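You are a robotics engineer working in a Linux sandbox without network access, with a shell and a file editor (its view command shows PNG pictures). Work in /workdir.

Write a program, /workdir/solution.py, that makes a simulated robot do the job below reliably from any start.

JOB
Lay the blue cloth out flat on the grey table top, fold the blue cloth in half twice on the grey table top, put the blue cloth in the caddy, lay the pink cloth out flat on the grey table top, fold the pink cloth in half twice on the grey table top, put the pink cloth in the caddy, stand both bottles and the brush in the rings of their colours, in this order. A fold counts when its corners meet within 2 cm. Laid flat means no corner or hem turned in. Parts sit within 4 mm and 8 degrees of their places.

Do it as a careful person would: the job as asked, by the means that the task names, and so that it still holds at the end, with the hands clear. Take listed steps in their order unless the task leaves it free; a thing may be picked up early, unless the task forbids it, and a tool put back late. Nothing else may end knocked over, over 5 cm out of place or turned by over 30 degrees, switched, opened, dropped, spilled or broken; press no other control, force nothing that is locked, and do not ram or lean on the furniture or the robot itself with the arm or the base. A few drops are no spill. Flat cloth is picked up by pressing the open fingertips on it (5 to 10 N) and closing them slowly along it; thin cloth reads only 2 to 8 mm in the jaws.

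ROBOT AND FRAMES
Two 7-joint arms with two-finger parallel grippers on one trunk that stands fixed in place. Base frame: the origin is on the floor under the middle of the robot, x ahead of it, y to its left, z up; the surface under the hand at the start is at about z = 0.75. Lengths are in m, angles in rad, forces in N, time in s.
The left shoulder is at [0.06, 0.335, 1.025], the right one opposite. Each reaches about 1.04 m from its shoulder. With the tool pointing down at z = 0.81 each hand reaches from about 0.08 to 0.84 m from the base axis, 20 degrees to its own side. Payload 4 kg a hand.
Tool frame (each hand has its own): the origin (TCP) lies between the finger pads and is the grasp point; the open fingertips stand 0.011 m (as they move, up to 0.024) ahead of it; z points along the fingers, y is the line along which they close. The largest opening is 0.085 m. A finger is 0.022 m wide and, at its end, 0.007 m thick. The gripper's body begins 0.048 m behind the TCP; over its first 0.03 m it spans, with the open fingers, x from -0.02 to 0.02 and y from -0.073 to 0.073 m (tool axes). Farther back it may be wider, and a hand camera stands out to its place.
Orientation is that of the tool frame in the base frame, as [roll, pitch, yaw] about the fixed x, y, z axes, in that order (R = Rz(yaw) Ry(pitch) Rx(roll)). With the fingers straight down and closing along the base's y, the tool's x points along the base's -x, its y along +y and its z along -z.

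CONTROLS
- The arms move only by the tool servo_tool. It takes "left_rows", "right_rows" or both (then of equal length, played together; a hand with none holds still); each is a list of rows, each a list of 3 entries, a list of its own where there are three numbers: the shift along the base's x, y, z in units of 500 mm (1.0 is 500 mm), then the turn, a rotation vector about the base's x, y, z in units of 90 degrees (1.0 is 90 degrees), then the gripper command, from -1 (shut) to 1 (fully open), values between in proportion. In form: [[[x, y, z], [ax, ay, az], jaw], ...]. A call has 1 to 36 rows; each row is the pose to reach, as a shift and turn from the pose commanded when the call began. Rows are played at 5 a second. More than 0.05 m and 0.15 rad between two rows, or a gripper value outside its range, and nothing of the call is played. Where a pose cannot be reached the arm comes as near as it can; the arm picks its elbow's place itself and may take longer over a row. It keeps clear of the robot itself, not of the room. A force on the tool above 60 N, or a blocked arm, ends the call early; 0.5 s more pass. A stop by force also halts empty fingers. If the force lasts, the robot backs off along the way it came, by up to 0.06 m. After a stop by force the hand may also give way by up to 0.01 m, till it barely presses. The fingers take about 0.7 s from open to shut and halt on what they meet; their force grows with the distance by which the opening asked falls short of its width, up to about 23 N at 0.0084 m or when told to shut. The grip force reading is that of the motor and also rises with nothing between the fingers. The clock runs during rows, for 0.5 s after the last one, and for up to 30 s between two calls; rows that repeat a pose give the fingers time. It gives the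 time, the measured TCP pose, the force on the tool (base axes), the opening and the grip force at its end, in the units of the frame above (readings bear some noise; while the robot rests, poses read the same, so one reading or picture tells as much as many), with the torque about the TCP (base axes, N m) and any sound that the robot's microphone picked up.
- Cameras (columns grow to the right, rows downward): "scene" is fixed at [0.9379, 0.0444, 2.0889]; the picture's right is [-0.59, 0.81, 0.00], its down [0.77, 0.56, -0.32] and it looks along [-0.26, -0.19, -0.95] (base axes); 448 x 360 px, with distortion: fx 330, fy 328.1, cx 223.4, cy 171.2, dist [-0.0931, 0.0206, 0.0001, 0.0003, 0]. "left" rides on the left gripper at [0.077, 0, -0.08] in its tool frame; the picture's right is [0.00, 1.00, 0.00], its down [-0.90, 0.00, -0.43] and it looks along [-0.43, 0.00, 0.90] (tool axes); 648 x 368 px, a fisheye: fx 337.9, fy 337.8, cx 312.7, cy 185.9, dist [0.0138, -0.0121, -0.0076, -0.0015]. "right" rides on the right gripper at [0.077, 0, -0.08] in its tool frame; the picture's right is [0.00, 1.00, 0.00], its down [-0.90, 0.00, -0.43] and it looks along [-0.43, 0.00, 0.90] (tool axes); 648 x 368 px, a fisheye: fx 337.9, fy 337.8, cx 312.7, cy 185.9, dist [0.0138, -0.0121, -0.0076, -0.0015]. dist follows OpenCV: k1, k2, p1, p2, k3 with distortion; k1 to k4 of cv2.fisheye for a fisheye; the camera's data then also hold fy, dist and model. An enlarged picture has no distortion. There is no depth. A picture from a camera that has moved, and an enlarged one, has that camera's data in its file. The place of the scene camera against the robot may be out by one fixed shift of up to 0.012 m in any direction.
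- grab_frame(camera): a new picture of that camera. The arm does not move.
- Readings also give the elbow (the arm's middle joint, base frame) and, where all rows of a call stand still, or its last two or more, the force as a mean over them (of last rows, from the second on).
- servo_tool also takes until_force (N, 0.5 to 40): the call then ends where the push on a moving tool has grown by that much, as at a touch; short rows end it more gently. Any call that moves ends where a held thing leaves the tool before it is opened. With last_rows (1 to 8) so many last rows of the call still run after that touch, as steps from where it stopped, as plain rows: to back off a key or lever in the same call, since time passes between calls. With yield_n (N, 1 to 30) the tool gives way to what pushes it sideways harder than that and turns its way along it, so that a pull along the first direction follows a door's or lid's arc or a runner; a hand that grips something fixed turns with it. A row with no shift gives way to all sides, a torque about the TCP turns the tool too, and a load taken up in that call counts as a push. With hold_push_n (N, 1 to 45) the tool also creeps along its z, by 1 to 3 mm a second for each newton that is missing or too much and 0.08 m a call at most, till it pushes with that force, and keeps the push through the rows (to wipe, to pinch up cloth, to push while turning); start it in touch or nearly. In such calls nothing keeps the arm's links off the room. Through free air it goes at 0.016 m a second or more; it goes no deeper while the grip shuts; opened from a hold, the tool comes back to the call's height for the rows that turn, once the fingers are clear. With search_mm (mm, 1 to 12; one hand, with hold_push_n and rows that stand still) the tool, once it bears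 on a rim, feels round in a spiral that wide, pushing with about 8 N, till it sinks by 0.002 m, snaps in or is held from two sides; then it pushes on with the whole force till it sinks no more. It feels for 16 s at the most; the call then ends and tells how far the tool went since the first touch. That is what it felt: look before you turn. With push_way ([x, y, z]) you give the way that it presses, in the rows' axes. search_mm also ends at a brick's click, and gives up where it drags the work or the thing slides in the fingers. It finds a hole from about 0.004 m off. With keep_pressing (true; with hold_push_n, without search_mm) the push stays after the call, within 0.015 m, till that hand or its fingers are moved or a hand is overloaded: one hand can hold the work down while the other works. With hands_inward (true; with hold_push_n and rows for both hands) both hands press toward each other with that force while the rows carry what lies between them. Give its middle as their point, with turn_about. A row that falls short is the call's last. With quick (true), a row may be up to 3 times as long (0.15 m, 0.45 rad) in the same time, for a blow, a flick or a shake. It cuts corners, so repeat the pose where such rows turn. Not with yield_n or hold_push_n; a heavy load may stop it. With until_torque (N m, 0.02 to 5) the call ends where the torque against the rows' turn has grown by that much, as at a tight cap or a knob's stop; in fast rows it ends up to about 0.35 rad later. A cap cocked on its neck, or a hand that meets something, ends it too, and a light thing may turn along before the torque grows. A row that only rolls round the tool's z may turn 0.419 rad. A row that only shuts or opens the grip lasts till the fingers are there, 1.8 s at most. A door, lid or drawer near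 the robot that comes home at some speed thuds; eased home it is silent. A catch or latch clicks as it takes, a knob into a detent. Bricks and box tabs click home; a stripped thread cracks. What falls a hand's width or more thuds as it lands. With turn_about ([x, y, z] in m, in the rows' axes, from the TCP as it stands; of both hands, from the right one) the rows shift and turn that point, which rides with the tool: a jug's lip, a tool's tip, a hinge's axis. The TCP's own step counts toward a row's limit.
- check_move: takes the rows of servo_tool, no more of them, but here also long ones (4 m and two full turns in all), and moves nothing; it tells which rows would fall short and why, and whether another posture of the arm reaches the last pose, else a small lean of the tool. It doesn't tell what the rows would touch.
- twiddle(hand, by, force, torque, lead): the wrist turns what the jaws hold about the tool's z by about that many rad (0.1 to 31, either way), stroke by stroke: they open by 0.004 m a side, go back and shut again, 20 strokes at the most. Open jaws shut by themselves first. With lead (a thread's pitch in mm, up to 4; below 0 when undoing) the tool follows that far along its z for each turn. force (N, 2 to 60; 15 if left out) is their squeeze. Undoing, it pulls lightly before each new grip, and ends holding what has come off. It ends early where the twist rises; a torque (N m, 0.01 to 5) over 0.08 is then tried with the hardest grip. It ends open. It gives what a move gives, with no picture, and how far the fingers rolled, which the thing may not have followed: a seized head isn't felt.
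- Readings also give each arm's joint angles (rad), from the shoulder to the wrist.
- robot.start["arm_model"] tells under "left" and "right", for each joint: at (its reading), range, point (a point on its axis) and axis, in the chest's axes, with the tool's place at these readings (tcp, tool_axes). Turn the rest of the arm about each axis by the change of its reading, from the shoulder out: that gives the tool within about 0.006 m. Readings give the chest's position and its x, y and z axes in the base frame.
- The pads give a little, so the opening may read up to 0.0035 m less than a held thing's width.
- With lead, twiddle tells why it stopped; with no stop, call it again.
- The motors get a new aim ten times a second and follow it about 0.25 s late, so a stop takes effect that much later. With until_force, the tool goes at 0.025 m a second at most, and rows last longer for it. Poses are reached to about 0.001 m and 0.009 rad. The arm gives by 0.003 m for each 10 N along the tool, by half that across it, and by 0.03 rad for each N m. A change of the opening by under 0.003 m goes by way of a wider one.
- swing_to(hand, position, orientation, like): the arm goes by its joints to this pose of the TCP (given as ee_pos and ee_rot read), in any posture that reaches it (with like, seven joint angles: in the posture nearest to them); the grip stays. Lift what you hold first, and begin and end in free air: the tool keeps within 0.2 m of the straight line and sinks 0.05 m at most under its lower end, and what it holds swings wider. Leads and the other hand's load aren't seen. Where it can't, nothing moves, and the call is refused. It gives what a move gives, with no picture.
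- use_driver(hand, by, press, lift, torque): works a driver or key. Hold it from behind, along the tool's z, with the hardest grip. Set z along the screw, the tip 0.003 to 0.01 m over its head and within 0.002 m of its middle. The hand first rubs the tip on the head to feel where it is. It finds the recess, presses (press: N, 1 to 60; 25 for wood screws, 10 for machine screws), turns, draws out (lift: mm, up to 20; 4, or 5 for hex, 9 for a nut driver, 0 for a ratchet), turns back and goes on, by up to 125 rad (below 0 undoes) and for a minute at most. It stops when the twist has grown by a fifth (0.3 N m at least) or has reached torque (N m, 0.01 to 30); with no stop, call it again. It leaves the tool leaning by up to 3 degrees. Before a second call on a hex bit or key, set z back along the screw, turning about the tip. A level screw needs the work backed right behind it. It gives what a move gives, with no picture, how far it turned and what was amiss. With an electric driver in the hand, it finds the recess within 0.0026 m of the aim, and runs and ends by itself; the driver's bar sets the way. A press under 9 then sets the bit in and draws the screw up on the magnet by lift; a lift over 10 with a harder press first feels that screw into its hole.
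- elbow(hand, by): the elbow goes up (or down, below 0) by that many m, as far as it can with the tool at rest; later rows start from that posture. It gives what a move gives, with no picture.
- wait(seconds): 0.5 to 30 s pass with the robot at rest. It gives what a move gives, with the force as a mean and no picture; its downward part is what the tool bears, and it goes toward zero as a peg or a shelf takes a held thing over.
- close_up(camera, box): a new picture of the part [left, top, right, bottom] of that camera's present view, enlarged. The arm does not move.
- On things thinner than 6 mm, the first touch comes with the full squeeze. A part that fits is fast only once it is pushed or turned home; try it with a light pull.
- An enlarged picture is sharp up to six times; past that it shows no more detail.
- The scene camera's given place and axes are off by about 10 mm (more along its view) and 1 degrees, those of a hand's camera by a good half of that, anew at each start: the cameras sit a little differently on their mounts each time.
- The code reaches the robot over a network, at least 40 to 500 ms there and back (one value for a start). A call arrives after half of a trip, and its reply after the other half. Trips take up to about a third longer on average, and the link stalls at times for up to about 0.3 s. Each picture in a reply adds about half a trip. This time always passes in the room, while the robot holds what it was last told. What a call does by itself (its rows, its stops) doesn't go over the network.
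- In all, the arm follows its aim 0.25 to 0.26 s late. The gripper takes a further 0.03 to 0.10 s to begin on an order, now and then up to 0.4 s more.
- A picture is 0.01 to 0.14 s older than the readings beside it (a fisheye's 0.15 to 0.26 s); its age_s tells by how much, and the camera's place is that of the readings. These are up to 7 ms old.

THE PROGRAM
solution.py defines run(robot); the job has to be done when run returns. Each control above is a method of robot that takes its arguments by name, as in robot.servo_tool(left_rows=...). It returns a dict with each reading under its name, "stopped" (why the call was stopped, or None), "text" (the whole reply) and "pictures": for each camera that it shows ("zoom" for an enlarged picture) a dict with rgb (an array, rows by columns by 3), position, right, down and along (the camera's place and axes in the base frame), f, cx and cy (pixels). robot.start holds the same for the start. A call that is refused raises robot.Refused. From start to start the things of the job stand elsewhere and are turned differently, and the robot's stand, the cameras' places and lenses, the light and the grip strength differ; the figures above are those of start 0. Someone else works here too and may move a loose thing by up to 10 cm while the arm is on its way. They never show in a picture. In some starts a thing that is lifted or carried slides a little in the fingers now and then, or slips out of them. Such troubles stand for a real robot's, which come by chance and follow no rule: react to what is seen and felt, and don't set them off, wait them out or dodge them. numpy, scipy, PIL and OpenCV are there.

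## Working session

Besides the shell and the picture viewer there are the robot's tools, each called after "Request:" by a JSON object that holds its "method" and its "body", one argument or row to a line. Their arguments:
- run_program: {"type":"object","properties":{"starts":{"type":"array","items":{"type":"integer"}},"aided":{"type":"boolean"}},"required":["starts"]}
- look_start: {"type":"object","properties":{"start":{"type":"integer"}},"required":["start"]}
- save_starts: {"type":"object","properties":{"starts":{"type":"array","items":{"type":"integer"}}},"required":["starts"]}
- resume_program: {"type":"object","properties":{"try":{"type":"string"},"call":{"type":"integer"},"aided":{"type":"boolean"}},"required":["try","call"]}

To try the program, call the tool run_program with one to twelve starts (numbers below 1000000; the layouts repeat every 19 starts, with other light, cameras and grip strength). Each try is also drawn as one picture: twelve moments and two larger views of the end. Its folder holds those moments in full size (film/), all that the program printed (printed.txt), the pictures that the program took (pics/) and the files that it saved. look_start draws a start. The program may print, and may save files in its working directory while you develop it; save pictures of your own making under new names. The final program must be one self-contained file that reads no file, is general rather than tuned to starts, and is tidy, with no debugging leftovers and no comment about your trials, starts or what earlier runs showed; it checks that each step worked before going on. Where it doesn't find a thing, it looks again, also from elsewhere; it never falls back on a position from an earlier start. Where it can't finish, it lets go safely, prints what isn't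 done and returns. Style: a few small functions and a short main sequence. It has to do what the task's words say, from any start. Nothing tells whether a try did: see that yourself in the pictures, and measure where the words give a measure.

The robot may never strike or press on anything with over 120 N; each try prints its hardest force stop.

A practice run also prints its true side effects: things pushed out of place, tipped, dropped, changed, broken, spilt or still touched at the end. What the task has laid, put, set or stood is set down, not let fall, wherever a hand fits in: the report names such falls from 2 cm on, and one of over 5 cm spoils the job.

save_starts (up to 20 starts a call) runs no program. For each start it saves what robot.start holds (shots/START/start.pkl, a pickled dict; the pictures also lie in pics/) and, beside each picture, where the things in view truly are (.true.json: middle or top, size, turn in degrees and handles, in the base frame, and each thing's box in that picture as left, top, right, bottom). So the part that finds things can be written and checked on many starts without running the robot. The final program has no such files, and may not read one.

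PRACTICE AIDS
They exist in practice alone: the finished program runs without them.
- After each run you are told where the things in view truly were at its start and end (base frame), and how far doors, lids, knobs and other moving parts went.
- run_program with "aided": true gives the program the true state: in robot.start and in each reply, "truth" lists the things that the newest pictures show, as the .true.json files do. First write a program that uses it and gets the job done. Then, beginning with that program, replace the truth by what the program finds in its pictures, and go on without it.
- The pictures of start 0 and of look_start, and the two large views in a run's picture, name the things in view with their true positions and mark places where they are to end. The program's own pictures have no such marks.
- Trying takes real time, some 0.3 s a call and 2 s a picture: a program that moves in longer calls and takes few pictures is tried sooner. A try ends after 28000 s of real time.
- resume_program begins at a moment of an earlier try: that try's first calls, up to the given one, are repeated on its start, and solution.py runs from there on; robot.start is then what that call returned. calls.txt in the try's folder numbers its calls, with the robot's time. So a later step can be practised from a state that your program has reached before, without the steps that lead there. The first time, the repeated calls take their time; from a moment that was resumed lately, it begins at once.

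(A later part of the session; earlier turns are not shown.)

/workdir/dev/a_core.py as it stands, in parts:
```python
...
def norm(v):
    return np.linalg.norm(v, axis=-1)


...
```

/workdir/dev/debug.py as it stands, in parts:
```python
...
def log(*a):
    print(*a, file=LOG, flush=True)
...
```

```bash
cd /workdir; cat dev/debug.py dev/brief.py dev/pick.py dev/res.py dev/v.sh dev/sub.py dev/x.py dev/y.py; ls runs | tail -20; ls runs/068_start14 | head -30
```

```text
# ---- practice only
import time, pickle, sys
LOG = open("log.txt", "w")
KEPT = []
def log(*a):
    print(*a, file=LOG, flush=True)
def truth(name, things=None):
    return next((t for t in (things or KEPT[-1]["truth"] or []) if t["name"] == name), None)
def dump():
    pickle.dump(KEPT[-1], open("k%03d.pkl" % (len(KEPT) - 1), "wb"))
def fmt(v):
    if isinstance(v, Rig): return ""
    if isinstance(v, Part): return v.colour
    if isinstance(v, np.ndarray): return str(np.round(v, 4).tolist()) if v.size < 13 else "arr"
    if isinstance(v, dict): return "pic" if "rgb" in v else "{" + ", ".join(f"{fmt(k)}: {fmt(x)}" for k, x in v.items()) + "}"
    if isinstance(v, (list, tuple)): return "(" + ", ".join(map(fmt, v)) + ")"
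    if isinstance(v, float): return "%.4f" % v
    return "" if callable(v) else str(v)
class Spy:
    def __init__(self, robot):
        self.r, self.start, self.Refused, self.n, self.t0 = robot, robot.start, robot.Refused, 0, time.time()
    def __getattr__(self, name):
        def call(**k):
            r = getattr(self.r, name)(**k); self.n += 1; self.last = r
            if name in ("swing_to", "elbow"): log("  SWING", k)
            for line in r["text"].split("\n"):
                if "sound" in line or "heard" in line or "thud" in line: log("  SOUND", line)
            return r
        return call
_move, _picture = Rig.move, Rig.picture
def move(self, paths, *a, **k):
    ok = _move(self, paths, *a, **k)
    for h, p in paths.items():
        log("   #%d t=%.0f w%.0f" % (self.robot.n, self.reply["time"], time.time() - self.robot.t0), sys._getframe(1).f_code.co_name, h, "%.3f %.3f %.3f %.0f %.0f %.0f %.3f" % tuple(p[-1]), "miss %.0f" % (1000 * self.miss(h, p[-1])), "w", self.width(h), "F", self.reply[h + "_wrist_force"], "q", *np.round(self.reply[h + "_joint angles"], 1), "elb %.2f" % self.reply[h + "_elbow"][1], "" if ok else "NOTOK", (self.reply["stopped"] or "")[8:80])
    if not ok and "until_force" not in k: log("     TEXT", " | ".join(l for l in self.reply["text"].split("\n") if not l.startswith(("left_", "right_", "chest", "time")))[:500])
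    return ok
def picture(self, camera, box=None):
    pic = _picture(self, camera, box)
    if KEPT: KEPT[-1] = None
    KEPT.append({**{k: v for k, v in pic.items() if k != "rgb"}, "camera": camera, "truth": self.robot.last.get("truth"), "png": cv2.imencode(".jpg", pic["rgb"][..., ::-1], [cv2.IMWRITE_JPEG_QUALITY, 97, cv2.IMWRITE_JPEG_SAMPLING_FACTOR, cv2.IMWRITE_JPEG_SAMPLING_FACTOR_444])[1], "call": self.robot.n, "by": [sys._getframe(i).f_code.co_name for i in (1, 2, 3)]})
    log("   #%d pic" % self.robot.n, len(KEPT) - 1, camera); dump()
    return pic
Rig.move, Rig.picture = move, picture
def trace(name, after=None):
    f = globals().get(name)
    if f is None: return
    def g(*a, **k):
        r = f(*a, **k)
        log(name, fmt(a), "->", fmt(r))
        if after: after(a, r)
        return r
    globals()[name] = g
def after_see(a, r):
    t = truth(a[1] + " cloth") or {}
    KEPT[-1].update(centre=middle(r), colour=a[1]); dump()
    log("SEEN k%03d #%d t=%.0f %s cover %.2f" % (len(KEPT) - 1, a[0].robot.n, a[0].reply["time"], a[1], area(r) / 0.26 ** 2), [np.round(np.array(v) * 1000).astype(int).tolist() for v in box_faults(r, fit_box(r))], t.get("own_corners"), t.get("lies_open"), t.get("top_z"))
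def after_pinch(a, r):
    log("WIDTHS", [a[0].width(h) for h in a[1]])
    if KEPT: KEPT[-1].setdefault("marks", []).extend(p[-1][:2] for p in a[1].values()); KEPT[-1]["note"] = " ".join("%s%.1f" % (h[0], 1000 * a[0].width(h)) for h in a[1]); dump()
trace("see_cloth", after_see); trace("gather", after_pinch); trace("calibrate", lambda a, r: log("MOUNT", fmt(a[0].mount)))
for _n in ("spread", "locate_cloth", "part_in", "ring_in", "caddy_in", "pick_part", "seat_part", "raise_part"): trace(_n)
_run = run
def run(robot):
    try: _run(Spy(robot))
    except Exception:
        import traceback; log("NOTE CRASH", traceback.format_exc().split("\n")[-2]); log(traceback.format_exc())
def peek(rig):
    rig.picture("scene")
    log("NOTE peek #%d" % rig.robot.n, [(t.get("own_corners")) for t in KEPT[-1]["truth"] or [] if t["name"] == COLOUR + " cloth"], [np.round(rig.measured(h)[0], 3).tolist() for h in HANDS])
    for h in (): cv2.imwrite("p%03d%s.png" % (rig.robot.n, h[0]), rig.robot.close_up(camera=h, box=[193, 128, 433, 368])["pictures"]["zoom"]["rgb"][..., ::-1])
def snap(rig, h):
    cv2.imwrite("p%03d%s.png" % (rig.robot.n, h[0]), rig.robot.close_up(camera=h, box=[193, 100, 433, 340])["pictures"]["zoom"]["rgb"][..., ::-1])
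def watch(rig, xy, height=0.13):
    rig.move({"left": [reaching("left", make_pose(np.add(xy, (0, 0.2)), height, 270, (0, -45), OPEN))]}, **BRISK)
def side(rig):
    m = rig.robot.close_up(camera="left", box=[140, 0, 486, 346])["pictures"]["zoom"]["rgb"][::-1, ::-1, ::-1]
    cv2.imwrite("p%03ds.png" % rig.robot.n, m)
    log("NOTE peek #%d" % rig.robot.n, [(t.get("own_corners")) for t in rig.robot.last.get("truth") or [] if t["name"] == COLOUR + " cloth"], np.round(rig.measured("right")[0], 3).tolist())
def snap(rig, h):
    cv2.imwrite("p%03d%s.png" % (rig.robot.n, h[0]), rig.robot.close_up(camera=h, box=[193, 100, 433, 340])["pictures"]["zoom"]["rgb"][..., ::-1])
    log("NOTE peek #%d" % (rig.robot.n - 1), [(t.get("own_corners")) for t in rig.robot.last.get("truth") or [] if t["name"] == COLOUR + " cloth"], np.round(rig.measured(h)[0], 3).tolist())
import sys,re,glob,numpy as np,itertools
n=sys.argv[1] if len(sys.argv)>1 else sorted(glob.glob('/workdir/runs/*'))[-1].split('/')[-1][:3]
for d in sorted(glob.glob(f'/workdir/runs/{n}*')):
    out=[];col=None
    for l in open(d+'/log.txt'):
        w=l.split()
        if l.startswith('SEEN'):
            if w[4]!=col: col=w[4]; out.append('\n  '+col+' '+w[3])
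            s='%s%s:%s'%(w[1][1:].lstrip('0'),w[2],w[6][2:] if w[6][0]=='0' else '100')
            m=re.findall(r'\[\[.*?\]\]|\[\[.*?\d\]',l[l.index(']',l.index(']',l.index(']')+1)+1):])
            if m:
                c=np.array(eval(m[0])); D=np.linalg.norm(c[:,None]-c[None],axis=2)*1000
                e=min((D[0,1],D[2,3]),(D[1,2],D[0,3]),key=max)
                if D.max()<70: s+='{F2 %.0f/%.0f}'%(D.max(),1000*np.linalg.norm((c[:,None]-c[None])[...,:2],axis=2).max())
                elif max(e)<45: s+='{F1 %.0f,%.0f}'%e
                elif float(w[6])>0.9: s+='{%.0f z%.0f}'%(100*float(w[-2]),(float(w[-1])-.75)*1000)
            out.append(s)
        elif l.startswith('WIDTHS'): out.append('w'+','.join('%.1f'%(1000*x) for x in eval(l[7:])))
        elif 'NOTOK' in l and 'changed by as much' not in l and int(w[13])>20: out.append('!%s %s %s m%s %s'%(w[0],w[3],w[4][0],w[13],l.split('NOTOK')[1].strip()[22:50]))
        elif 'SWING' in l: out.append('S'+w[2][1])
        elif l.startswith('NOTE') and 'peek' not in l and 'File' not in l and '~~' not in l and '^^' not in l: out.append('('+l[5:90].strip().replace('jut ','j').replace(' hid ','h')+')')
        elif 'SOUND' in l: out.append(l.strip()[:60])
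    print(d.split('/')[-1],*out)
import sys; sys.path.insert(0,'/workdir/dev')
from ortho import *
cols,n,span,r=int(sys.argv[1]),int(sys.argv[2]),float(sys.argv[3]),sys.argv[4]; ims=[]
for f in sys.argv[5:]:
    s,ks=f.split(':')
    for k in ks.split(','):
        if k[0]=='p': m=cv2.resize(cv2.imread(glob.glob(f'/workdir/runs/{r}_start{s}/p{int(k[1:]):03d}*.png')[0]),(n,n),interpolation=cv2.INTER_AREA); t=''
        else: p=load(f'/workdir/runs/{r}_start{s}/k{int(k):03d}.pkl'); m=ortho(p,n,span); t=p.get('note','')
        m=cv2.convertScaleAbs(m,alpha=min(2,135/m.mean())); cv2.putText(m,f'{s}:{k} {t}',(n//4,12),0,0.42,(0,90,0),1); ims.append(m)
ims+=[ims[0]*0]*(-len(ims)%cols)
cv2.imwrite('/workdir/pics/m.png',np.vstack([np.hstack(ims[i:i+cols]) for i in range(0,len(ims),cols)]))
# usage: res.py run_dir colour -> writes dev/y.py with begin()
import sys,re
L=open(f'/workdir/runs/{sys.argv[1]}/log.txt').read()
b=re.search(r'^BEGIN (\[.*?\]) (\[.*?\]) (\S+)',L,re.M); m=re.findall(r'^MOUNT (.*)',L,re.M)[-1].replace('right','"right"')
open('/workdir/dev/y.py','w').write(f'''
def begin(robot):
    global COLOUR
    COLOUR = "{sys.argv[2]}"
    rig = Rig(robot); rig.mount = {{h: np.array(m) for h, m in {m}.items()}}; rig.between = {b[2]}[1]
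    return rig, COLOUR, np.array({b[2]}), {b[3]}, np.array({b[1]})
''')
cd /workdir; ds=$(ls -d runs/* | tail -${4:-1}); for d in $ds; do python3 dev/brief.py $(basename $d); grep -h "NOTE peek\|^SEEN" $d/log.txt | sed 's/0\.\([0-9]\)/.\1/g; s/, / /g' | cut -c1-200; done; python3 dev/all.py ${1:-3} ${2:-400} ${3:-0.32} $ds
def sub(f, *pairs):
    f='/workdir/dev/'+f; s=open(f).read()
    for a,b in pairs:
        assert a in s, (f,a)
        s=s.replace(a,b)
    open(f,'w').write(s)
def redo(f, name, text):
    import re
    f='/workdir/dev/'+f; s=open(f).read()
    m=re.search(r'^def %s\(.*?(?=^\S|\Z)' % name, s[0:], re.S|re.M)
    i=s.index('\ndef %s(' % name)+1
    m=re.search(r'\n\n\n(?=\S)', s[i:]); j=i+m.start() if m else len(s)-1
    s=s[:i]+text.strip('\n')+s[j:] if text.strip() else s[:i-3]+s[j:]
    open(f,'w').write(s)
def run(robot):
    rig, colour, place, front, caddy = begin(robot)
    xy = np.array([0.503, 0.075]); h = "right"
    for a, b, shift in ((-90, -270, (0.02, 0)), (-180, -90, (-0.05, 0))):
        start = make_pose(xy, 0.003 - drawn_back(OPEN), a, opening=OPEN); end = start + [0, 0, 0, b - a, 0, 0, 0]
        approach(rig, {h: start}); rig.move({h: [start]}, speed=0.05)
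        rig.move({h: [start, end, changed(end, shift)]}, speed=0.05, hold_push_n=4)
        rig.move({h: [changed(rig.pose[h], rise=0.03)]}, speed=0.1)
        xy = middle(see_cloth(rig, colour, place))

def begin(robot):
    global COLOUR
    COLOUR = "blue"
    rig = Rig(robot); rig.mount = {h: np.array(m) for h, m in {"right": [-0.0043, -0.0013, -0.0002, -0.006, 0.0049, 0.0012]}.items()}; rig.between = [0.5109417786001486, 0.07671363773333481][1]
    return rig, COLOUR, np.array([0.5109417786001486, 0.07671363773333481]), 0.3509417786001486, np.array([0.5741289717548228, -0.21328636226666517, 0.48999356145333905])
065_start3
065_start4
065_start5
065_start6
065_start8
065_start9
066_start14
067_start14
068_start0
068_start1
068_start11
068_start14
068_start16
068_start2
068_start3
068_start4
068_start5
068_start6
068_start8
068_start9
calls.txt
film
film.png
k000.pkl
k001.pkl
k002.pkl
k003.pkl
k004.pkl
k005.pkl
k006.pkl
k007.pkl
k008.pkl
k009.pkl
k010.pkl
k011.pkl
k012.pkl
k013.pkl
k014.pkl
k015.pkl
k016.pkl
k017.pkl
k018.pkl
k019.pkl
k020.pkl
k021.pkl
k022.pkl
k023.pkl
k024.pkl
k025.pkl
k026.pkl
```

```bash
cd /workdir; cat dev/e_parts.py dev/f_stand.py
```

```text
# ---------------------------------------------------------------- seeing bottles, brush and rings

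# A profile runs from the foot up: height and radius in mm, and whether the piece below is coloured.
# `grip` is the height at which the fingertips take the part, `ring` the place of its ring on the caddy.
Part = namedtuple("Part", "name colour radius grip ring profile")
PARTS = (Part("polish bottle", "red", 0.015, 0.046, (0.0755, -0.114),
              ((2, 15, 1), (31, 15, 1), (54, 15, 0), (61, 15, 1), (71, 9, 1), (90, 8.5, 1))),
         Part("spray bottle", "teal", 0.019, 0.056, (0.1385, -0.118),
              ((2, 19, 1), (43, 19, 1), (74, 19, 0), (80, 19, 1), (92, 10, 1), (106, 9, 1), (121, 6.5, 0))),
         Part("brush", "yellow", 0.013, 0.046, (0.0185, -0.112), ((2, 13, 1), (58, 13, 1), (68, 13, 0), (96, 16, 0))))
RIM, RING_RIM, FLOOR = 0.04, 0.032, 0.004  # heights on the caddy and its rings


def on_caddy(caddy, offset):
    return caddy[:2] + offset[0] * heading(caddy[2]) + offset[1] * heading(caddy[2] + 90)


def ring_profile(part):
    return [(height, 1000 * part.radius + 4, 1) for height in (2, 1000 * RING_RIM)]


def silhouette(pic, profile, spot):
    """Where a thing shows its colour if it stands at (x, y), or lies with its foot there and its top toward an angle."""
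    axis, rest = (Z, 0) if len(spot) == 2 else (np.r_[heading(spot[2]), 0], profile[0][1] / 1000)
    side = unit(np.cross(axis, Z if rest else X))
    circle = heading(np.arange(0, 360, 15)).T @ [side, np.cross(axis, side)]
    rims = np.array([at(spot, rest) + (height * axis + radius * circle) / 1000 for height, radius, _ in profile])
    image, pixels = np.zeros(pic["rgb"].shape[:2], np.uint8), (16 * pixels_of(pic, rims)).astype(np.int32)
    for i in np.argsort(-norm((rims[1:] + rims[:-1]).mean(axis=1) / 2 - pic["position"])):
        cv2.fillConvexPoly(image, cv2.convexHull(np.vstack(pixels[i:i + 2])), profile[i + 1][2], shift=4)
    return image


def sightings(pic, colour, profile, lying=False, skip=np.inf):
    """Spots where a thing of that colour and profile may be, each with its fit (1 at best), the best first."""
    mask, found = colour_mask(pic, colour), []
    _, labels, stats, centres = cv2.connectedComponentsWithStats(mask)
    gain, areas = cv2.GaussianBlur(mask.astype(np.float32), (0, 0), 2), stats[:, cv2.CC_STAT_AREA]
    likely = (areas > 80) & (norm(on_plane(pic, np.nan_to_num(centres), RIM / 2) - skip) > 0.025)
    for blob in [i for i in np.argsort(-areas) if i and likely[i]][:4]:
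        for along, angle in itertools.product((0.02, 0.075), range(0, 360, 60) if lying else [0]):
            xy = on_plane(pic, centres[blob], 0.02 if lying else along)[0]
            spot = np.r_[xy - along * heading(angle), angle] if lying else xy
            simplex = spot + np.array([[-0.003, -0.003, -8], [0.006, 0, 0], [0, 0.006, 0], [0, 0, 16]])[:len(spot) + 1, :len(spot)]
            spot = minimize(lambda s: -cv2.mean(gain, silhouette(pic, profile, s))[0], spot, method="Nelder-Mead",
                            options=dict(initial_simplex=simplex, maxfev=30 * len(spot))).x
            covered = labels[silhouette(pic, profile, spot) > 0]
            found.append((np.sum(covered > 0) / (np.sum(covered == 0) + areas[np.unique(covered[covered > 0])].sum() + 60), spot))
    return sorted(found, key=lambda sighting: -sighting[0])


def caddy_in(pic):
    """The caddy's middle and turn, by its three empty rings, or None."""
    offsets, fits = np.array([part.ring for part in PARTS]), [(0.008, None)]
    rings = [[xy for fit, xy in sightings(pic, part.colour, ring_profile(part)) if fit > 0.3] for part in PARTS]
    for spots in map(np.array, itertools.product(*rings)):
        turn = bearing(spots[1] - spots[2]) - bearing(offsets[1] - offsets[2])
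        centres = np.array([on_caddy(np.r_[xy, turn], -offset) for xy, offset in zip(spots, offsets)])
        fits.append((norm(centres - centres.mean(axis=0)).max(), np.r_[centres.mean(axis=0), turn]))
    return min(fits, key=lambda fit: fit[0])[1]


def ring_in(pic, part):
    return next((xy for fit, xy in sightings(pic, part.colour, ring_profile(part)) if fit > 0.7), None)


def part_in(pic, part, ring):
    """The spot where the part stands or lies, away from its ring, or None."""
    found = [(0.55, None)]
    for lying in (False, True):
        if max(fit for fit, _ in found) < 0.75:
            found += sightings(pic, part.colour, part.profile, lying, ring)
    spot = max(found, key=lambda sighting: sighting[0])[1]
    return toward_bristles(pic, spot) if part.name == "brush" and np.size(spot) == 3 else spot


def toward_bristles(pic, spot):
    """The spot of the lying brush, with its dark end as the top."""
    ends = np.array([at(spot[:2] + along * heading(spot[2]), 0.015) for along in (0.082, -0.022)])
    top, foot = (cv2.getRectSubPix(pic["rgb"], (9, 9), tuple(pixel)).mean() for pixel in pixels_of(pic, ends))
    return spot if top < foot else np.r_[spot[:2] + 0.06 * heading(spot[2]), spot[2] + 180]


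def seated_in(pic, part, ring):
    profile = ring_profile(part) + [(height + 1000 * FLOOR, *rest) for height, *rest in part.profile[1:]]
    log("NOTE seated", fmt([(fit, 1000 * (xy - ring)) for fit, xy in sightings(pic, part.colour, profile)[:1]]))
    return any(fit > 0.55 and norm(xy - ring) < 0.012 for fit, xy in sightings(pic, part.colour, profile))


# ---------------------------------------------------------------- standing the parts in their rings

LEAN = 18  # of the hand that holds a part, for a longer reach
CLEAR = 0.135  # a height above every part


def find_caddy(rig, xy):
    """The caddy's middle and turn: found round xy, then measured from above its rings."""
    for pic in outlooks(rig, xy):
        rough = caddy_in(pic)
        caddy = None if rough is None else caddy_in(view(rig, "right", on_caddy(rough, PARTS[0].ring)))
        if caddy is not None:
            return caddy
    raise Unfinished("the caddy is not to be seen")


def survey(rig, part, caddy):
    """Looks about till the part and its ring are found; gives the caddy and the spots of all parts."""
    spots, ring = {other: on_caddy(caddy, other.ring) for other in PARTS[:PARTS.index(part)]}, None
    for pic in outlooks(rig, on_caddy(caddy, (0, -0.13))):
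        ring = ring_in(pic, part) if ring is None else ring
        if ring is not None:
            caddy = caddy + [*(ring - on_caddy(caddy, part.ring)), 0]
            seen = {other: part_in(pic, other, on_caddy(caddy, other.ring)) for other in PARTS if other not in spots}
            spots.update({other: spot for other, spot in seen.items() if spot is not None})
        if len(spots) == len(PARTS):
            break
    if part not in spots:
        raise Unfinished(f"the {part.name} or its ring is not to be seen")
    return caddy, spots


def holding(xy, height, yaw, opening=0.0, lean=LEAN):
    """The leaning hand, its pads round an upright axis at xy and its fingertips at that height."""
    return make_pose(xy - 0.013 * np.sin(np.radians(lean)) * heading(yaw), height, yaw, -lean * heading(yaw), opening)


def free_yaw(xy, others):
    """The yaw within reach at which the open hand keeps farthest from the other parts."""
    def merit(yaw):
        room = [max(abs((spot[:2] - xy) @ heading(yaw + 90)) - 0.07, abs((spot[:2] - xy) @ heading(yaw) - 0.02) - 0.025)
                for spot in others.values()]
        return in_reach("right", holding(xy, CLEAR, yaw)), min([0.045, *room]), -abs(yaw + 180)
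    return max(range(-270, -89, 10), key=merit)


def hurdle(rig, xy, others):
    """The height of the tallest thing on the right hand's way to xy."""
    line = np.linspace(rig.pose["right"][:2], xy, 50)
    return max([RIM] + [part.profile[-1][0] / 1000 for part, spot in others.items() if norm(line - spot[:2]).min() < 0.048])


def carry(rig, part, xy, yaw, others):
    """Takes the held part to above xy, just high enough to pass over what is in the way."""
    goal = holding(xy, part.grip + hurdle(rig, xy, others) + 0.012, yaw)
    stations = (changed(rig.pose["right"], rise=max(0, goal[2] - rig.pose["right"][2])), goal)
    if holds_part(rig, part):
        rig.move({"right": [reaching("right", pose) for pose in stations]}, speed=0.1)
    return holds_part(rig, part)


def set_down(rig, part, xy, yaw, floor):
    """Lowers the held part at xy; tells how far above that floor it ends."""
    rig.move({"right": [holding(xy, part.grip + RIM + 0.008, yaw)]}, speed=0.06)
    return lower(rig, holding(xy, part.grip + floor - 0.002, yaw))


def glance(rig):
    rig.wait(0.5)
    return rig.picture("right", WIDE)


def holds_part(rig, part):
    return abs(rig.width("right") - 2 * part.radius) < 0.009


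def lower(rig, pose):
    """Brings the right hand slowly down to a pose or a touch; tells how far above the pose it ends."""
    rig.move({"right": [pose]}, speed=0.025, until_force=3)
    return rig.measured("right")[0][2] - pose[2]


def grasp(rig, part, pose):
    """Comes down on the part from above and shuts the fingers on it; tells whether they hold it."""
    pose = changed(pose, opening=2 * part.radius + 0.024)
    if travel(rig, {"right": changed(pose, rise=TABLE + CLEAR - pose[2])}, CLEAR) and lower(rig, pose) < 0.008:
        rig.move({"right": [changed(rig.pose["right"], opening=share * pose[6]) for share in (0.85, 0.7, 0.55, 0.4, 0, 0)]})
    log("WIDTHS", [rig.width("right")])
    return holds_part(rig, part)


def release(rig, part):
    """Opens the fingers gently and draws them back, along their length if they lean far."""
    pose = changed(rig.pose["right"], opening=2 * part.radius + 0.02)
    back = np.r_[behind(pose, 0.05 * (norm(pose[4:6]) > 40)), pose[3:]]
    stations = [pose, pose, back, reaching("right", changed(back, rise=max(0.01, TABLE + CLEAR - back[2])))]
    rig.move({"right": [changed(pose, opening=2 * part.radius)] * int(holds_part(rig, part)) + stations}, speed=0.1)


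def pick_part(rig, part, xy, yaw, ring):
    """Checks from close by that the part still stands at xy, and takes it."""
    aside = heading(yaw + 90) * np.sign(-outward("right", xy) @ heading(yaw + 90))
    travel(rig, {"right": reaching("right", holding(xy + 0.07 * aside + 0.02 * heading(yaw), CLEAR, yaw))}, CLEAR)
    spot = part_in(glance(rig), part, ring)
    return spot is not None and len(spot) == 2 and norm(spot - xy) < 0.015 and grasp(rig, part, holding(spot, part.grip, yaw))


def seat_part(rig, part, caddy, others):
    """Looks at the ring and lowers the held part into it; gives the ring's place if it went in."""
    yaw, ring = nearest(caddy[2], -180, 180), None
    lookouts = [on_caddy(caddy, np.add(part.ring, offset)) for offset in ((-0.025, -0.06), (-0.1, -0.06), (0.02, -0.07))]
    for xy in sorted(lookouts, key=lambda xy: hurdle(rig, xy, others)):
        if ring is None and carry(rig, part, xy, yaw, others):
            ring = ring_in(glance(rig), part)
    if ring is None or not carry(rig, part, ring, yaw, others):
        return None
    short = set_down(rig, part, ring, yaw, FLOOR)
    log("NOTE short %.1f" % (1000 * short))
    for _ in range(2):
        if short > 0.012 and holds_part(rig, part):
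            rig.move({"right": [rig.pose["right"]] * 3}, hold_push_n=6, search_mm=5, push_way=[0, 0, -1])
            short = lower(rig, changed(rig.pose["right"], rise=TABLE + part.grip + FLOOR - 0.002 - rig.pose["right"][2]))
            log("NOTE search %.1f" % (1000 * short))
    return ring if short < 0.012 and holds_part(rig, part) else None


def raise_part(rig, part, spot, xy):
    """Lays a fallen part down at xy, takes it again at a slant and swings it upright."""
    yaw = bearing(outward("right", xy)) - 90
    take = reaching("right", make_pose(spot[:2] + (part.grip + 0.005) * heading(spot[2]), 0.007, nearest(spot[2], -180, 180)))
    turn = nearest(take[3] + yaw - spot[2], yaw - 90) - take[3]
    lay = make_pose(xy, 0.007, take[3] + turn, norm(take[4:6]) * heading(bearing(take[4:6]) + turn))
    if grasp(rig, part, take) and rig.move({"right": [reaching("right", changed(p, rise=CLEAR)) for p in (take, lay)]}, 0.1):
        rig.move({"right": [changed(lay, rise=0.02)]}, speed=0.1)
        lower(rig, lay)
        slanted, upright = holding(xy, 0.01, yaw, lean=45), holding(xy, part.grip - 0.012, yaw, lean=-45)
        loose = [changed(pose, opening=2 * part.radius + 0.012) for pose in (lay, lay, lay, slanted)]
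        rig.move({"right": [*loose, slanted, slanted, slanted]})
        if rig.move({"right": [changed(slanted, rise=0.04), changed(upright, rise=0.03)]}, speed=0.1):
            lower(rig, upright)
    release(rig, part)


def stand_part(rig, part, caddy):
    """Stands a part in its ring; gives the caddy as last seen."""
    for _ in range(10):
        caddy, others = survey(rig, part, caddy)
        spot = others.pop(part)
        if len(spot) == 3:
            raise_part(rig, part, spot, on_caddy(caddy, (-0.09, 0.24)))
            continue
        yaw = free_yaw(spot, others)
        held = pick_part(rig, part, spot, yaw, on_caddy(caddy, part.ring))
        ring = seat_part(rig, part, caddy, others) if held else None
        if ring is None and carry(rig, part, spot, yaw, others):
            set_down(rig, part, spot, yaw, 0)
        release(rig, part)
        if ring is not None and seated_in(view(rig, "right", ring, 0.34, 90, (0, 20)), part, ring):
            return caddy
    raise Unfinished(f"the {part.name} is not in its ring")
```

```bash
cd /workdir; python3 dev/brief.py 068_start14; python3 dev/brief.py 068_start6;  python3 dev/brief.py 068_start11; cat dev/ortho.py dev/all.py; ls runs/068_start14/p*.png | xargs -n1 basename | tr '\n' ' '
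```

```text
068_start14 (variant 0) (front 0.3500 5.6) 
  pink t=30 4#16:27 w2.0 
  blue t=61 6#28:33 w2.0 7#38:32 12#53:32 w2.1,1.7 14#67:52 w1.7,2.2 15#78:99{97 z13} 16#85:100{97 z13} (j-2 3h-1) (square) w1.5,1.5 17#96:100{98 z10} 18#103:100{100 z11} (j1 -3h2) w1.3,1.7 19#113:51{F1 4,10} 20#120:51{F1 5,10} (j4 1h-2) w2.1,2.5 21#130:26{F2 10/8} 24#143:26{F2 10/9} (j-1 -2h0) w8.0 25#155:33 (AGAIN) 27#160:33 w6.0 29#173:28 w2.1 30#184:31 w3.0,1.8 31#195:70 w1.8,2.2 32#206:99{96 z14} 33#213:99{96 z14} (j-3 1h-1) (square) w1.7,1.6 34#224:100{97 z9} 35#231:100{99 z6} (j-3 -1h2) w2.3,1.6 Sl 36#242:47{F1 7,15} 37#249:48{F1 6,15} (j0 2h-1) w2.0,1.6 38#259:26{F2 19/18} 41#272:26{F2 20/19} (j-1 0h-1) w2.7 42#284:26{F2 23/20} 
  pink t=637 44#289:26 w8.6 Sl 46#303:25 w3.0,1.7 48#318:35 w2.4,1.9 49#329:93{90 z23} 50#336:98{95 z11} (j-8 1h-3) 51#343:99{95 z11} (j-4 -1h-3) (square) w1.7,1.7 52#354:100{97 z10} 53#361:100{98 z10} (j-5 0h-0) w1.5,1.5 Sl 54#372:53{F1 7,21} 55#379:53{F1 7,22} (j0 2h-1) w2.1,1.9 56#389:27{F2 25/25} 59#402:27{F2 27/26} (j4 -1h-1) w2.3 60#414:28{F2 43/43} (AGAIN) 62#419:28{F2 43/43} w1.7 63#429:33 w2.4,2.0 64#441:70 w2.5,2.2 65#452:81 (twirl -90) 66#459:81 67#466:84 (j-6 -1h-0) 68#473:84 (j-1 -2h-1) (square) w1.5,1.9 Sl 69#485:100{99 z8} 70#492:100{99 z8} (j-1 0h-0) w1.7,1.7 71#502:51{F1 8,13} 72#509:53{F1 8,11} (j2 4h-3) w1.9,2.3 Sl 73#520:26{F2 12/10} 76#533:26{F2 11/9} (j-2 0h-0) w8.4 77#545:37 (AGAIN) (STOPPED the pink cloth is not folded in the caddy)
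068_start6 (variant 1) (front 0.4000 3.8) 
  pink t=33 4#16:26 w2.2 Sl 
  blue t=67 6#29:26 w2.5 8#42:38 14#60:36 w2.8,2.1 15#71:89 (twirl -77) 16#78:75 17#85:80 (j2 -3h-6) (square) w1.7,2.0 18#96:100{97 z11} 19#103:100{100 z10} (j-1 -3h-0) w1.7,1.4 20#113:52{F1 8,11} 21#120:52{F1 7,10} (j-1 -1h-2) w2.0,1.9 22#130:27{F2 13/13} 25#143:27{F2 12/12} (j-1 0h1) w9.0 26#155:35 (AGAIN) 28#160:35 w2.0 30#173:36 w2.3,3.0 32#188:40 w1.9,8.9 33#199:77 34#206:77 (j1 2h5) (square) w1.9,1.5 Sl 35#218:100{96 z12} 36#225:100{96 z11} (j-2 -2h1) w1.6,1.5 37#235:53{F1 24,9} 38#242:53{F1 26,11} (j0 -1h0) w2.0,2.0 39#252:27{F2 28/28} 42#265:27{F2 29/29} (j0 -1h-0) w9.4 43#277:42 (AGAIN) (STOPPED the blue cloth is not folded in the caddy)
068_start11 (variant 1) (front 0.3001 4.2) 
  pink t=31 4#16:27 w2.4 
  blue t=61 7#31:30 w1.6 8#41:37 13#56:36 w1.9,3.6 14#67:50 w1.5,1.9 15#78:97{94 z13} 16#81:97{94 z13} (twirl 77) 17#88:95{93 z15} 18#95:98{96 z13} (j-4 -4h-5) (square) w1.5,1.9 19#106:100{98 z9} 20#113:100{99 z9} (j0 -2h0) w1.4,1.7 21#123:51{F1 11,9} 22#130:52{F1 12,8} (j3 2h-2) w2.3,2.0 Sl 23#141:26{F2 14/13} 26#154:26{F2 14/13} (j-2 0h-0) w2.2 27#166:27{F2 30/30} 
  pink t=365 29#171:29 w1.6 31#184:36 w2.9,2.0 33#198:44 w2.4,2.1 34#209:69 w2.8,2.4 36#223:65 w1.9,2.1 37#234:93{89 z13} (stroke 1) (stroke 3) 38#241:94{90 z13} (twirl -99) 39#248:76 40#255:83 42#261:83 (twirl -99) 43#268:84 44#275:92{87 z20} (j-1 -4h-9) (square) w1.8,1.6 45#286:100{98 z12} 46#293:100{98 z11} (j-1 -3h0) w1.7,1.6 47#303:51{F1 3,25} 48#311:52{F1 4,23} (j1 2h-1) w2.4,2.0 Sl 49#322:27{F2 29/29} 52#335:27{F2 29/29} (j-2 2h-1) w2.6 53#347:27{F2 28/28} w29.4 (short 2.0) (seated ((0.8691, [0.562, 2.1778]))) w37.5 (short 1.2) (seated ((0.8290, [1.0786, -0.7593]))) w31.5 (short 0.9) (seated ((0.8828, [-0.2399, 0.2039])))
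import sys,glob,pickle,cv2,numpy as np,os
def load(f):
    p=pickle.load(open(f,'rb')); p['rgb']=cv2.imdecode(p['png'],1)[...,::-1].copy(); return p
def proj(p,P):
    d=P-p['position']; z=d@p['along']
    return np.stack([p['cx']+p['f']*(d@p['right'])/z,p['cy']+p['f']*(d@p['down'])/z],-1)
def ortho(p,n=360,span=0.5):
    h,w=p['rgb'].shape[:2]
    d=p['along']+p['right']*(w/2-p['cx'])/p['f']+p['down']*(h*0.45-p['cy'])/p['f']
    c=p['position']+d*(0.752-p['position'][2])/d[2]
    if 'centre' in p: c=p['centre']
    g=(np.arange(n)-n/2)*span/n
    P=np.stack(np.broadcast_arrays(c[0]-g[:,None],c[1]-g[None,:],0.752),-1)
    m=cv2.remap(cv2.GaussianBlur(p['rgb'][...,::-1],(0,0),0.6),proj(p,P).astype(np.float32),None,cv2.INTER_LINEAR)
    px=lambda q:(int(round((c[1]-q[1])*n/span+n/2)),int(round((c[0]-q[0])*n/span+n/2)))
    for t in p.get('truth') or []:
        for i,q in enumerate(t.get('own_corners',[])):
            cv2.circle(m,px(q),3,(0,255,255),1); cv2.putText(m,str(i),px(q),0,0.4,(0,255,255),1)
    for q in p.get('marks',[]):
        cv2.drawMarker(m,px(q),(0,255,0),cv2.MARKER_CROSS,9)
    return m
if __name__=='__main__':
    cols,n=int(sys.argv[1]),int(sys.argv[2]); ims=[]
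    for f in sys.argv[3:]:
        m=ortho(load(f),n); cv2.putText(m,f.split('start')[-1][:-4],(3,12),0,0.45,(0,255,0),1); ims.append(m)
    ims+=[ims[0]*0]*(-len(ims)%cols)
    cv2.imwrite('/workdir/pics/m.png',np.vstack([np.hstack(ims[i:i+cols]) for i in range(0,len(ims),cols)]))
import sys; sys.path.insert(0,'/workdir/dev')
from ortho import *
cols,n,span=int(sys.argv[1]),int(sys.argv[2]),float(sys.argv[3]); ims=[]
for d in sys.argv[4:]:
    items=[]
    for f in glob.glob(d+'/k*.pkl'):
        p=load(f)
        if 'centre' in p: items.append((p['call'],ortho(p,n,span),os.path.basename(f)[:-4]+' '+p.get('note','')))
    for f in glob.glob(d+'/p[0-9]*.png'): items.append((int(os.path.basename(f)[1:4]),cv2.resize(cv2.imread(f),(n,n),interpolation=cv2.INTER_AREA),os.path.basename(f)[:-4]))
    for _,m,t in sorted(items,key=lambda i:i[0]): cv2.putText(m,d.split('/')[-1].replace('start','')+' '+t,(3,12),0,0.42,(0,255,0),1); ims.append(m)
    ims+=[ims[0]*0]*(-len(ims)%cols)
cv2.imwrite('/workdir/pics/m.png',np.vstack([np.hstack(ims[i:i+cols]) for i in range(0,len(ims),cols)]))
p091r.png p108r.png p125r.png p147r.png p150r.png p219r.png p236r.png p254r.png p276r.png p279r.png p349r.png p366r.png p384r.png p406r.png p409r.png p479r.png p497r.png p514r.png p537r.png p540r.png 
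```

```bash
cd /workdir; python3 dev/pick.py 4 380 0.24 068 14:24,p147,p150,25,41,p276,p279,42,59,p406,p409,60
```

```text
(no output)
```

View /workdir/pics/m.png

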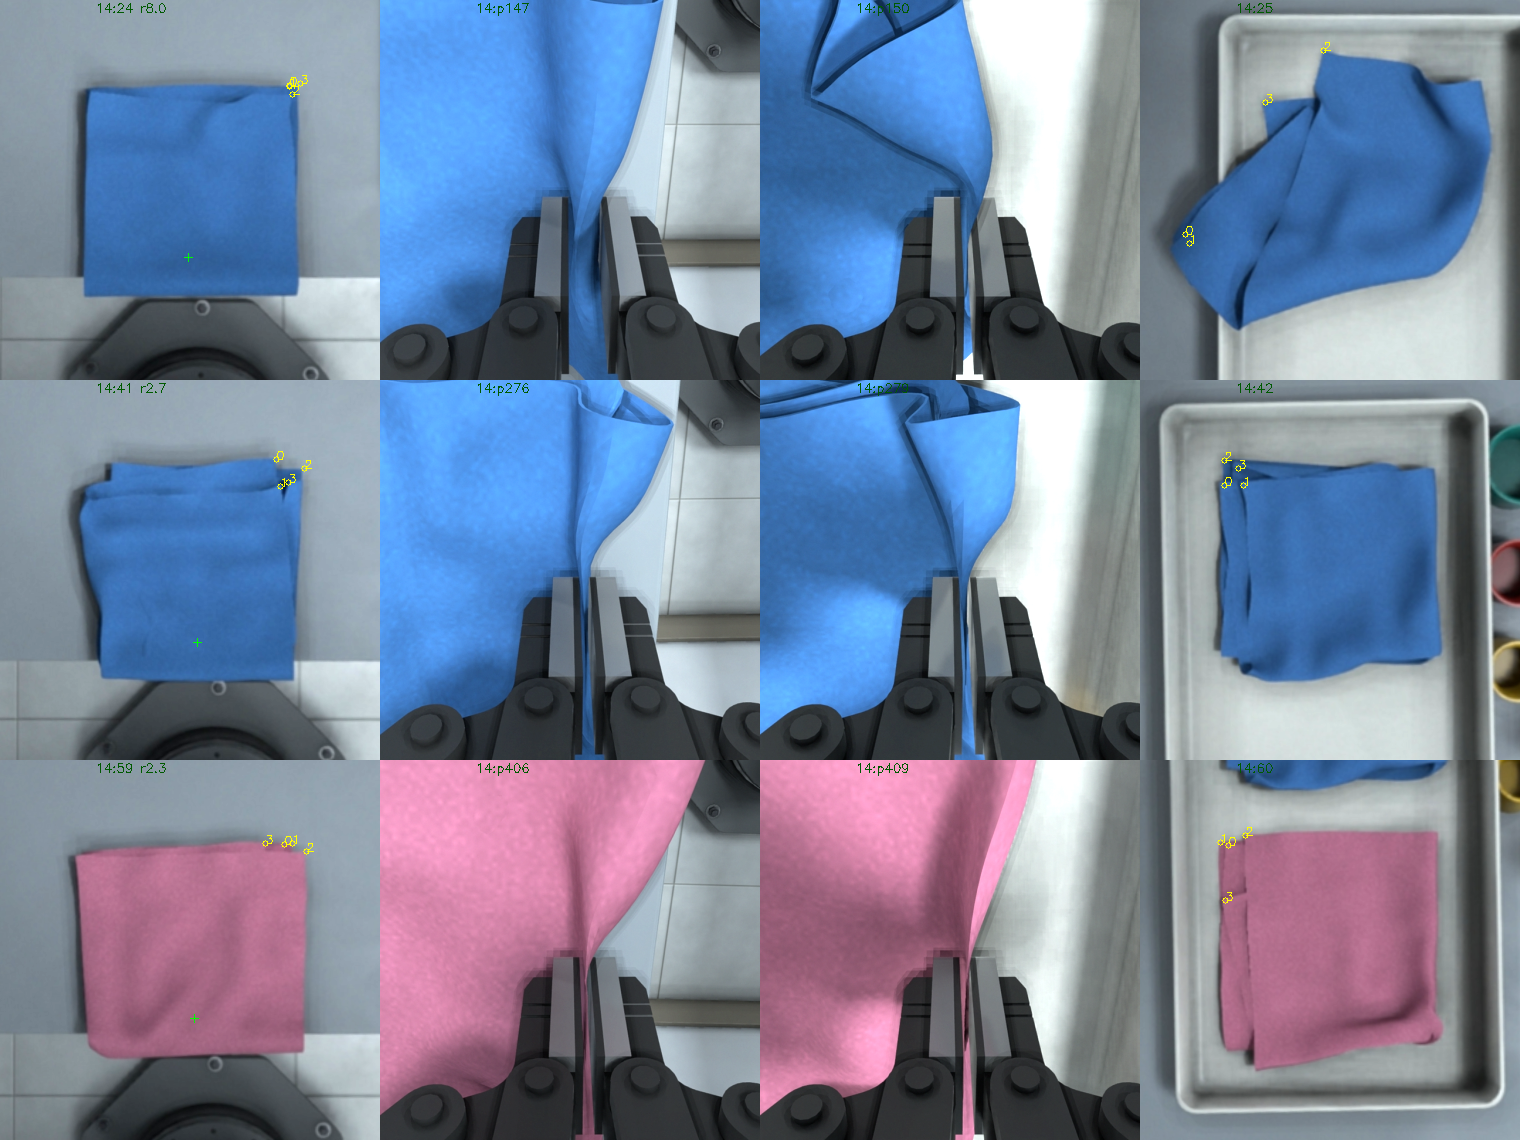

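```bash
cd /workdir; cat > dev/ferr.py <<'E'
import sys,re,glob,numpy as np
np.set_printoptions(linewidth=200)
for n in sys.argv[1:]:
  for d in sorted(glob.glob(f'/workdir/runs/{n}*')):
    prev=None;w=None
    for l in open(d+'/log.txt'):
        if l.startswith('WIDTHS'): w=[round(1000*x,1) for x in eval(l[7:])]
        if l.startswith('SEEN'):
            m=re.findall(r'\[\[[^\[\]]*\], \[[^\[\]]*\], \[[^\[\]]*\], \[[^\[\]]*\]\]',l)
            c=np.array(eval(m[-1]))*1000 if m else None
            if c is not None and prev is not None and w:
                mv=np.linalg.norm(c-prev,axis=1)>150
                if mv.sum()==2 and np.linalg.norm(c-prev,axis=1).min()<25 and float(l.split()[6])<0.6 and pj:
                    a=np.flatnonzero(mv); b=np.flatnonzero(~mv)
                    a=a[np.argsort(-prev[a,1])]; b=b[np.argsort(-prev[b,1])]
                    if abs(prev[a[0],1]-prev[a[1],1])>100:
                        print('F1',d[-11:],l.split()[1],w,'L',np.round(c[a[0]]-c[b[0]]),'R',np.round(c[a[1]]-c[b[1]]),'base',np.round((c-prev)[b,:2]).ravel()); pair={a[0]:b[0],a[1]:b[1]}; top=set(a)
                    else:
                        o=lambda s:[i for i in s if i not in top][0]; i_=lambda s:[i for i in s if i in top][0]
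                        print('F2',d[-11:],l.split()[1],w,'outer',np.round(c[o(a)]-c[o(b)]),'inner',np.round(c[i_(a)]-c[o(b)]),'inner0',np.round(c[i_(b)]-c[o(b)]),'base',np.round((c-prev)[o(b),:2]),'pre in-out',np.round((prev[i_(a)]-prev[o(a)])[:2]))
            prev=c;w=None;pj=False
        if 'NOTE jut' in l: pj=True
E
python3 dev/ferr.py 068 | sort -s -k1,1
```

```text
F1 /068_start0 k020 [1.7, 1.9] L [ 2. -4.  0.] R [0. 5. 1.] base [13. -1. -1. -1.]
F1 /068_start0 k036 [1.7, 1.3] L [ -5. -10.   1.] R [-13.  -2.   1.] base [1. 1. 0. 1.]
F1 /068_start0 k067 [1.6, 1.7] L [-11.   1.   5.] R [ -3. -11.  -2.] base [ 3. -1. -1.  0.]
F1 /068_start1 k021 [2.1, 1.6] L [11. -6. -1.] R [-3.  7.  5.] base [-8.  3. -1.  5.]
F1 /068_start1 k051 [1.4, 1.6] L [-16.   5.   0.] R [1. 5. 0.] base [ 0. -4.  1. -4.]
F1 068_start11 k021 [1.4, 1.7] L [-9.  0.  2.] R [-10.   2.   3.] base [0. 0. 1. 0.]
F1 068_start11 k047 [1.7, 1.6] L [-13. -17.  12.] R [-1. -1.  3.] base [5. 4. 0. 4.]
F1 068_start14 k019 [1.3, 1.7] L [-10.  -2.   1.] R [-3.  2.  2.] base [ 0. -1. -1. -1.]
F1 068_start14 k036 [2.3, 1.6] L [ 0. -7. 13.] R [-6. -3. -3.] base [0. 6. 1. 7.]
F1 068_start14 k054 [1.5, 1.5] L [-6.  0.  4.] R [-21.  -3.  -1.] base [-1. -1.  9.  0.]
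F1 068_start14 k071 [1.7, 1.7] L [-11.  -4.   5.] R [-7. -3.  1.] base [1. 0. 1. 0.]
F1 068_start16 k029 [1.7, 1.7] L [-4. -1.  0.] R [-8.  2.  2.] base [1. 0. 5. 1.]
F1 068_start16 k046 [1.8, 1.5] L [-23.  -5.  10.] R [3. 4. 9.] base [17. -3. -2. -1.]
F1 /068_start3 k020 [1.4, 1.6] L [-10.   2.   4.] R [-5.  1.  3.] base [1. 0. 1. 0.]
F1 /068_start3 k049 [1.6, 1.8] L [-8. -2.  4.] R [-6.  0.  2.] base [2. 0. 2. 0.]
F1 /068_start3 k080 [1.7, 1.5] L [-9.  6. -3.] R [-11.   9.   7.] base [ 4. -4. 12. -2.]
F1 /068_start4 k021 [1.6, 1.9] L [ 4.  3. 14.] R [-7. -6.  4.] base [ 9.  3. -3.  5.]
F1 /068_start4 k036 [2.3, 1.5] L [5. 7. 8.] R [-7.  3.  7.] base [ 6. -2.  0.  1.]
F1 /068_start5 k029 [1.9] L [0. 2. 2.] R [-16.   3.  12.] base [-1.  1.  9.  1.]
F1 /068_start6 k020 [1.7, 1.4] L [-9.  6.  0.] R [-8.  0.  1.] base [ 2. -1.  0. -1.]
F1 /068_start6 k037 [1.6, 1.5] L [-24.   3.  -2.] R [-9.  2. -1.] base [10. -1.  0. -1.]
F1 /068_start8 k023 [1.7, 1.4] L [-8. -2.  3.] R [-14.  -2.   1.] base [0. 0. 1. 0.]
F1 /068_start8 k051 [1.9, 1.6] L [-13.   0.   1.] R [-12.  -3.   1.] base [ 2. -1.  4.  0.]
F1 /068_start9 k016 [1.7, 1.3] L [-4. -2.  1.] R [-5. -3.  2.] base [-2.  2. -1.  1.]
F2 /068_start0 k022 [2.4, 2.2] outer [6. 4. 8.] inner [ 7.  1. -2.] inner0 [-4. -1.  1.] base [1. 0.] pre in-out [5. 1.]
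F2 /068_start0 k038 [2.1, 2.0] outer [17. 24.  2.] inner [19. 34.  1.] inner0 [-3.  7.  1.] base [-14. -18.] pre in-out [-2. 13.]
F2 /068_start0 k069 [2.0, 1.9] outer [-6.  3.  2.] inner [ 4. 11.  4.] inner0 [ 3. 12.  3.] base [ 3. -3.] pre in-out [-10.   3.]
F2 /068_start1 k023 [2.0, 2.1] outer [-22.  -4.   7.] inner [-12.  -6.  -1.] inner0 [ -6. -10.  -3.] base [7. 3.] pre in-out [7. 5.]
F2 /068_start1 k053 [1.8, 2.2] outer [3. 8. 4.] inner [10.  2.  2.] inner0 [10. 16.  0.] base [3. 0.] pre in-out [ 4. -2.]
F2 068_start11 k023 [2.3, 2.0] outer [-8. -1.  3.] inner [0. 8. 2.] inner0 [2. 8. 1.] base [4. 1.] pre in-out [ 2. 11.]
F2 068_start11 k049 [2.4, 2.0] outer [-6. -4.  8.] inner [ 3. -3.  3.] inner0 [-14.  21.   3.] base [1. 6.] pre in-out [-2.  1.]
F2 068_start14 k021 [2.1, 2.5] outer [-6.  6.  6.] inner [-1.  7.  2.] inner0 [0. 7. 1.] base [ 3. -1.] pre in-out [2. 4.]
F2 068_start14 k038 [2.0, 1.6] outer [-9. 14.  6.] inner [ 6. 16.  5.] inner0 [-9.  6. 10.] base [ 0. -5.] pre in-out [-4.  5.]
F2 068_start14 k056 [2.1, 1.9] outer [-5. -7.  0.] inner [ 3. 17.  3.] inner0 [-1.  4.  2.] base [2. 1.] pre in-out [-4. 22.]
F2 068_start14 k073 [1.9, 2.3] outer [-9.  4.  7.] inner [-2.  9.  3.] inner0 [-3.  9.  3.] base [ 4. -2.] pre in-out [-3.  7.]
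F2 068_start16 k031 [2.3, 2.1] outer [4. 4. 3.] inner [10. 11.  1.] inner0 [3. 6. 0.] base [-1. -2.] pre in-out [1. 8.]
F2 068_start16 k049 [2.0, 1.9] outer [-8.  1. 11.] inner [4. 4. 6.] inner0 [-9. 16.  6.] base [ 7. -2.] pre in-out [ 3. -5.]
F2 /068_start3 k022 [1.8, 1.8] outer [-1. -1.  1.] inner [8. 1. 0.] inner0 [5. 8. 0.] base [1. 2.] pre in-out [1. 3.]
F2 /068_start3 k051 [2.0, 2.1] outer [-3. 10.  7.] inner [ 5. 12.  4.] inner0 [-1.  8.  4.] base [ 2. -1.] pre in-out [-2.  6.]
F2 /068_start3 k082 [1.9, 2.3] outer [10.  4. -6.] inner [13. 13. -9.] inner0 [ 15.   8. -10.] base [ 4. -5.] pre in-out [ 9. 10.]
F2 /068_start4 k023 [2.0, 2.1] outer [ 4. -9.  8.] inner [19. -4.  1.] inner0 [  5. -17.   4.] base [0. 0.] pre in-out [-6.  7.]
F2 /068_start4 k038 [2.2, 2.0] outer [ -1. -12.  13.] inner [ 5. -7.  3.] inner0 [ 9. -3.  1.] base [6. 2.] pre in-out [3. 8.]
F2 /068_start5 k031 [1.8, 2.5] outer [-8.  0.  5.] inner [1. 1. 1.] inner0 [2. 2. 1.] base [10.  1.] pre in-out [ 4. 16.]
F2 /068_start6 k022 [2.0, 1.9] outer [-3.  1.  2.] inner [7. 7. 2.] inner0 [ 8.  8. -1.] base [ 3. -3.] pre in-out [1. 7.]
F2 /068_start6 k039 [2.0, 2.0] outer [ 0. 11.  1.] inner [ 9. 19. -1.] inner0 [ 8. 27. -3.] base [ 4. -4.] pre in-out [ 3. 10.]
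F2 /068_start8 k025 [2.2, 2.2] outer [-6.  5.  2.] inner [ 1. 11.  1.] inner0 [-1.  6.  1.] base [2. 1.] pre in-out [-3. 14.]
F2 /068_start8 k053 [1.9, 2.2] outer [3. 4. 4.] inner [13. 16.  3.] inner0 [ 2. 12.  1.] base [-4.  5.] pre in-out [-2. 12.]
F2 /068_start9 k018 [2.5, 2.0] outer [-9.  0. 11.] inner [5. 5. 1.] inner0 [2. 3. 0.] base [1. 0.] pre in-out [-3.  7.]
```

```bash
cd /workdir; python3 dev/pick.py 4 400 0.3 068 0:20 1:21,51 11:47 14:36,54 16:46 3:80 4:21 5:29 6:37 9:16; python3 - <<'E'
import cv2,numpy as np
m=cv2.imread('/workdir/pics/m.png'); cv2.imwrite('/workdir/pics/m.png',np.vstack([np.vstack([m[i:i+16],m[i+80:i+310]]) for i in (0,400,800)]))
E
```

```text
(no output)
```

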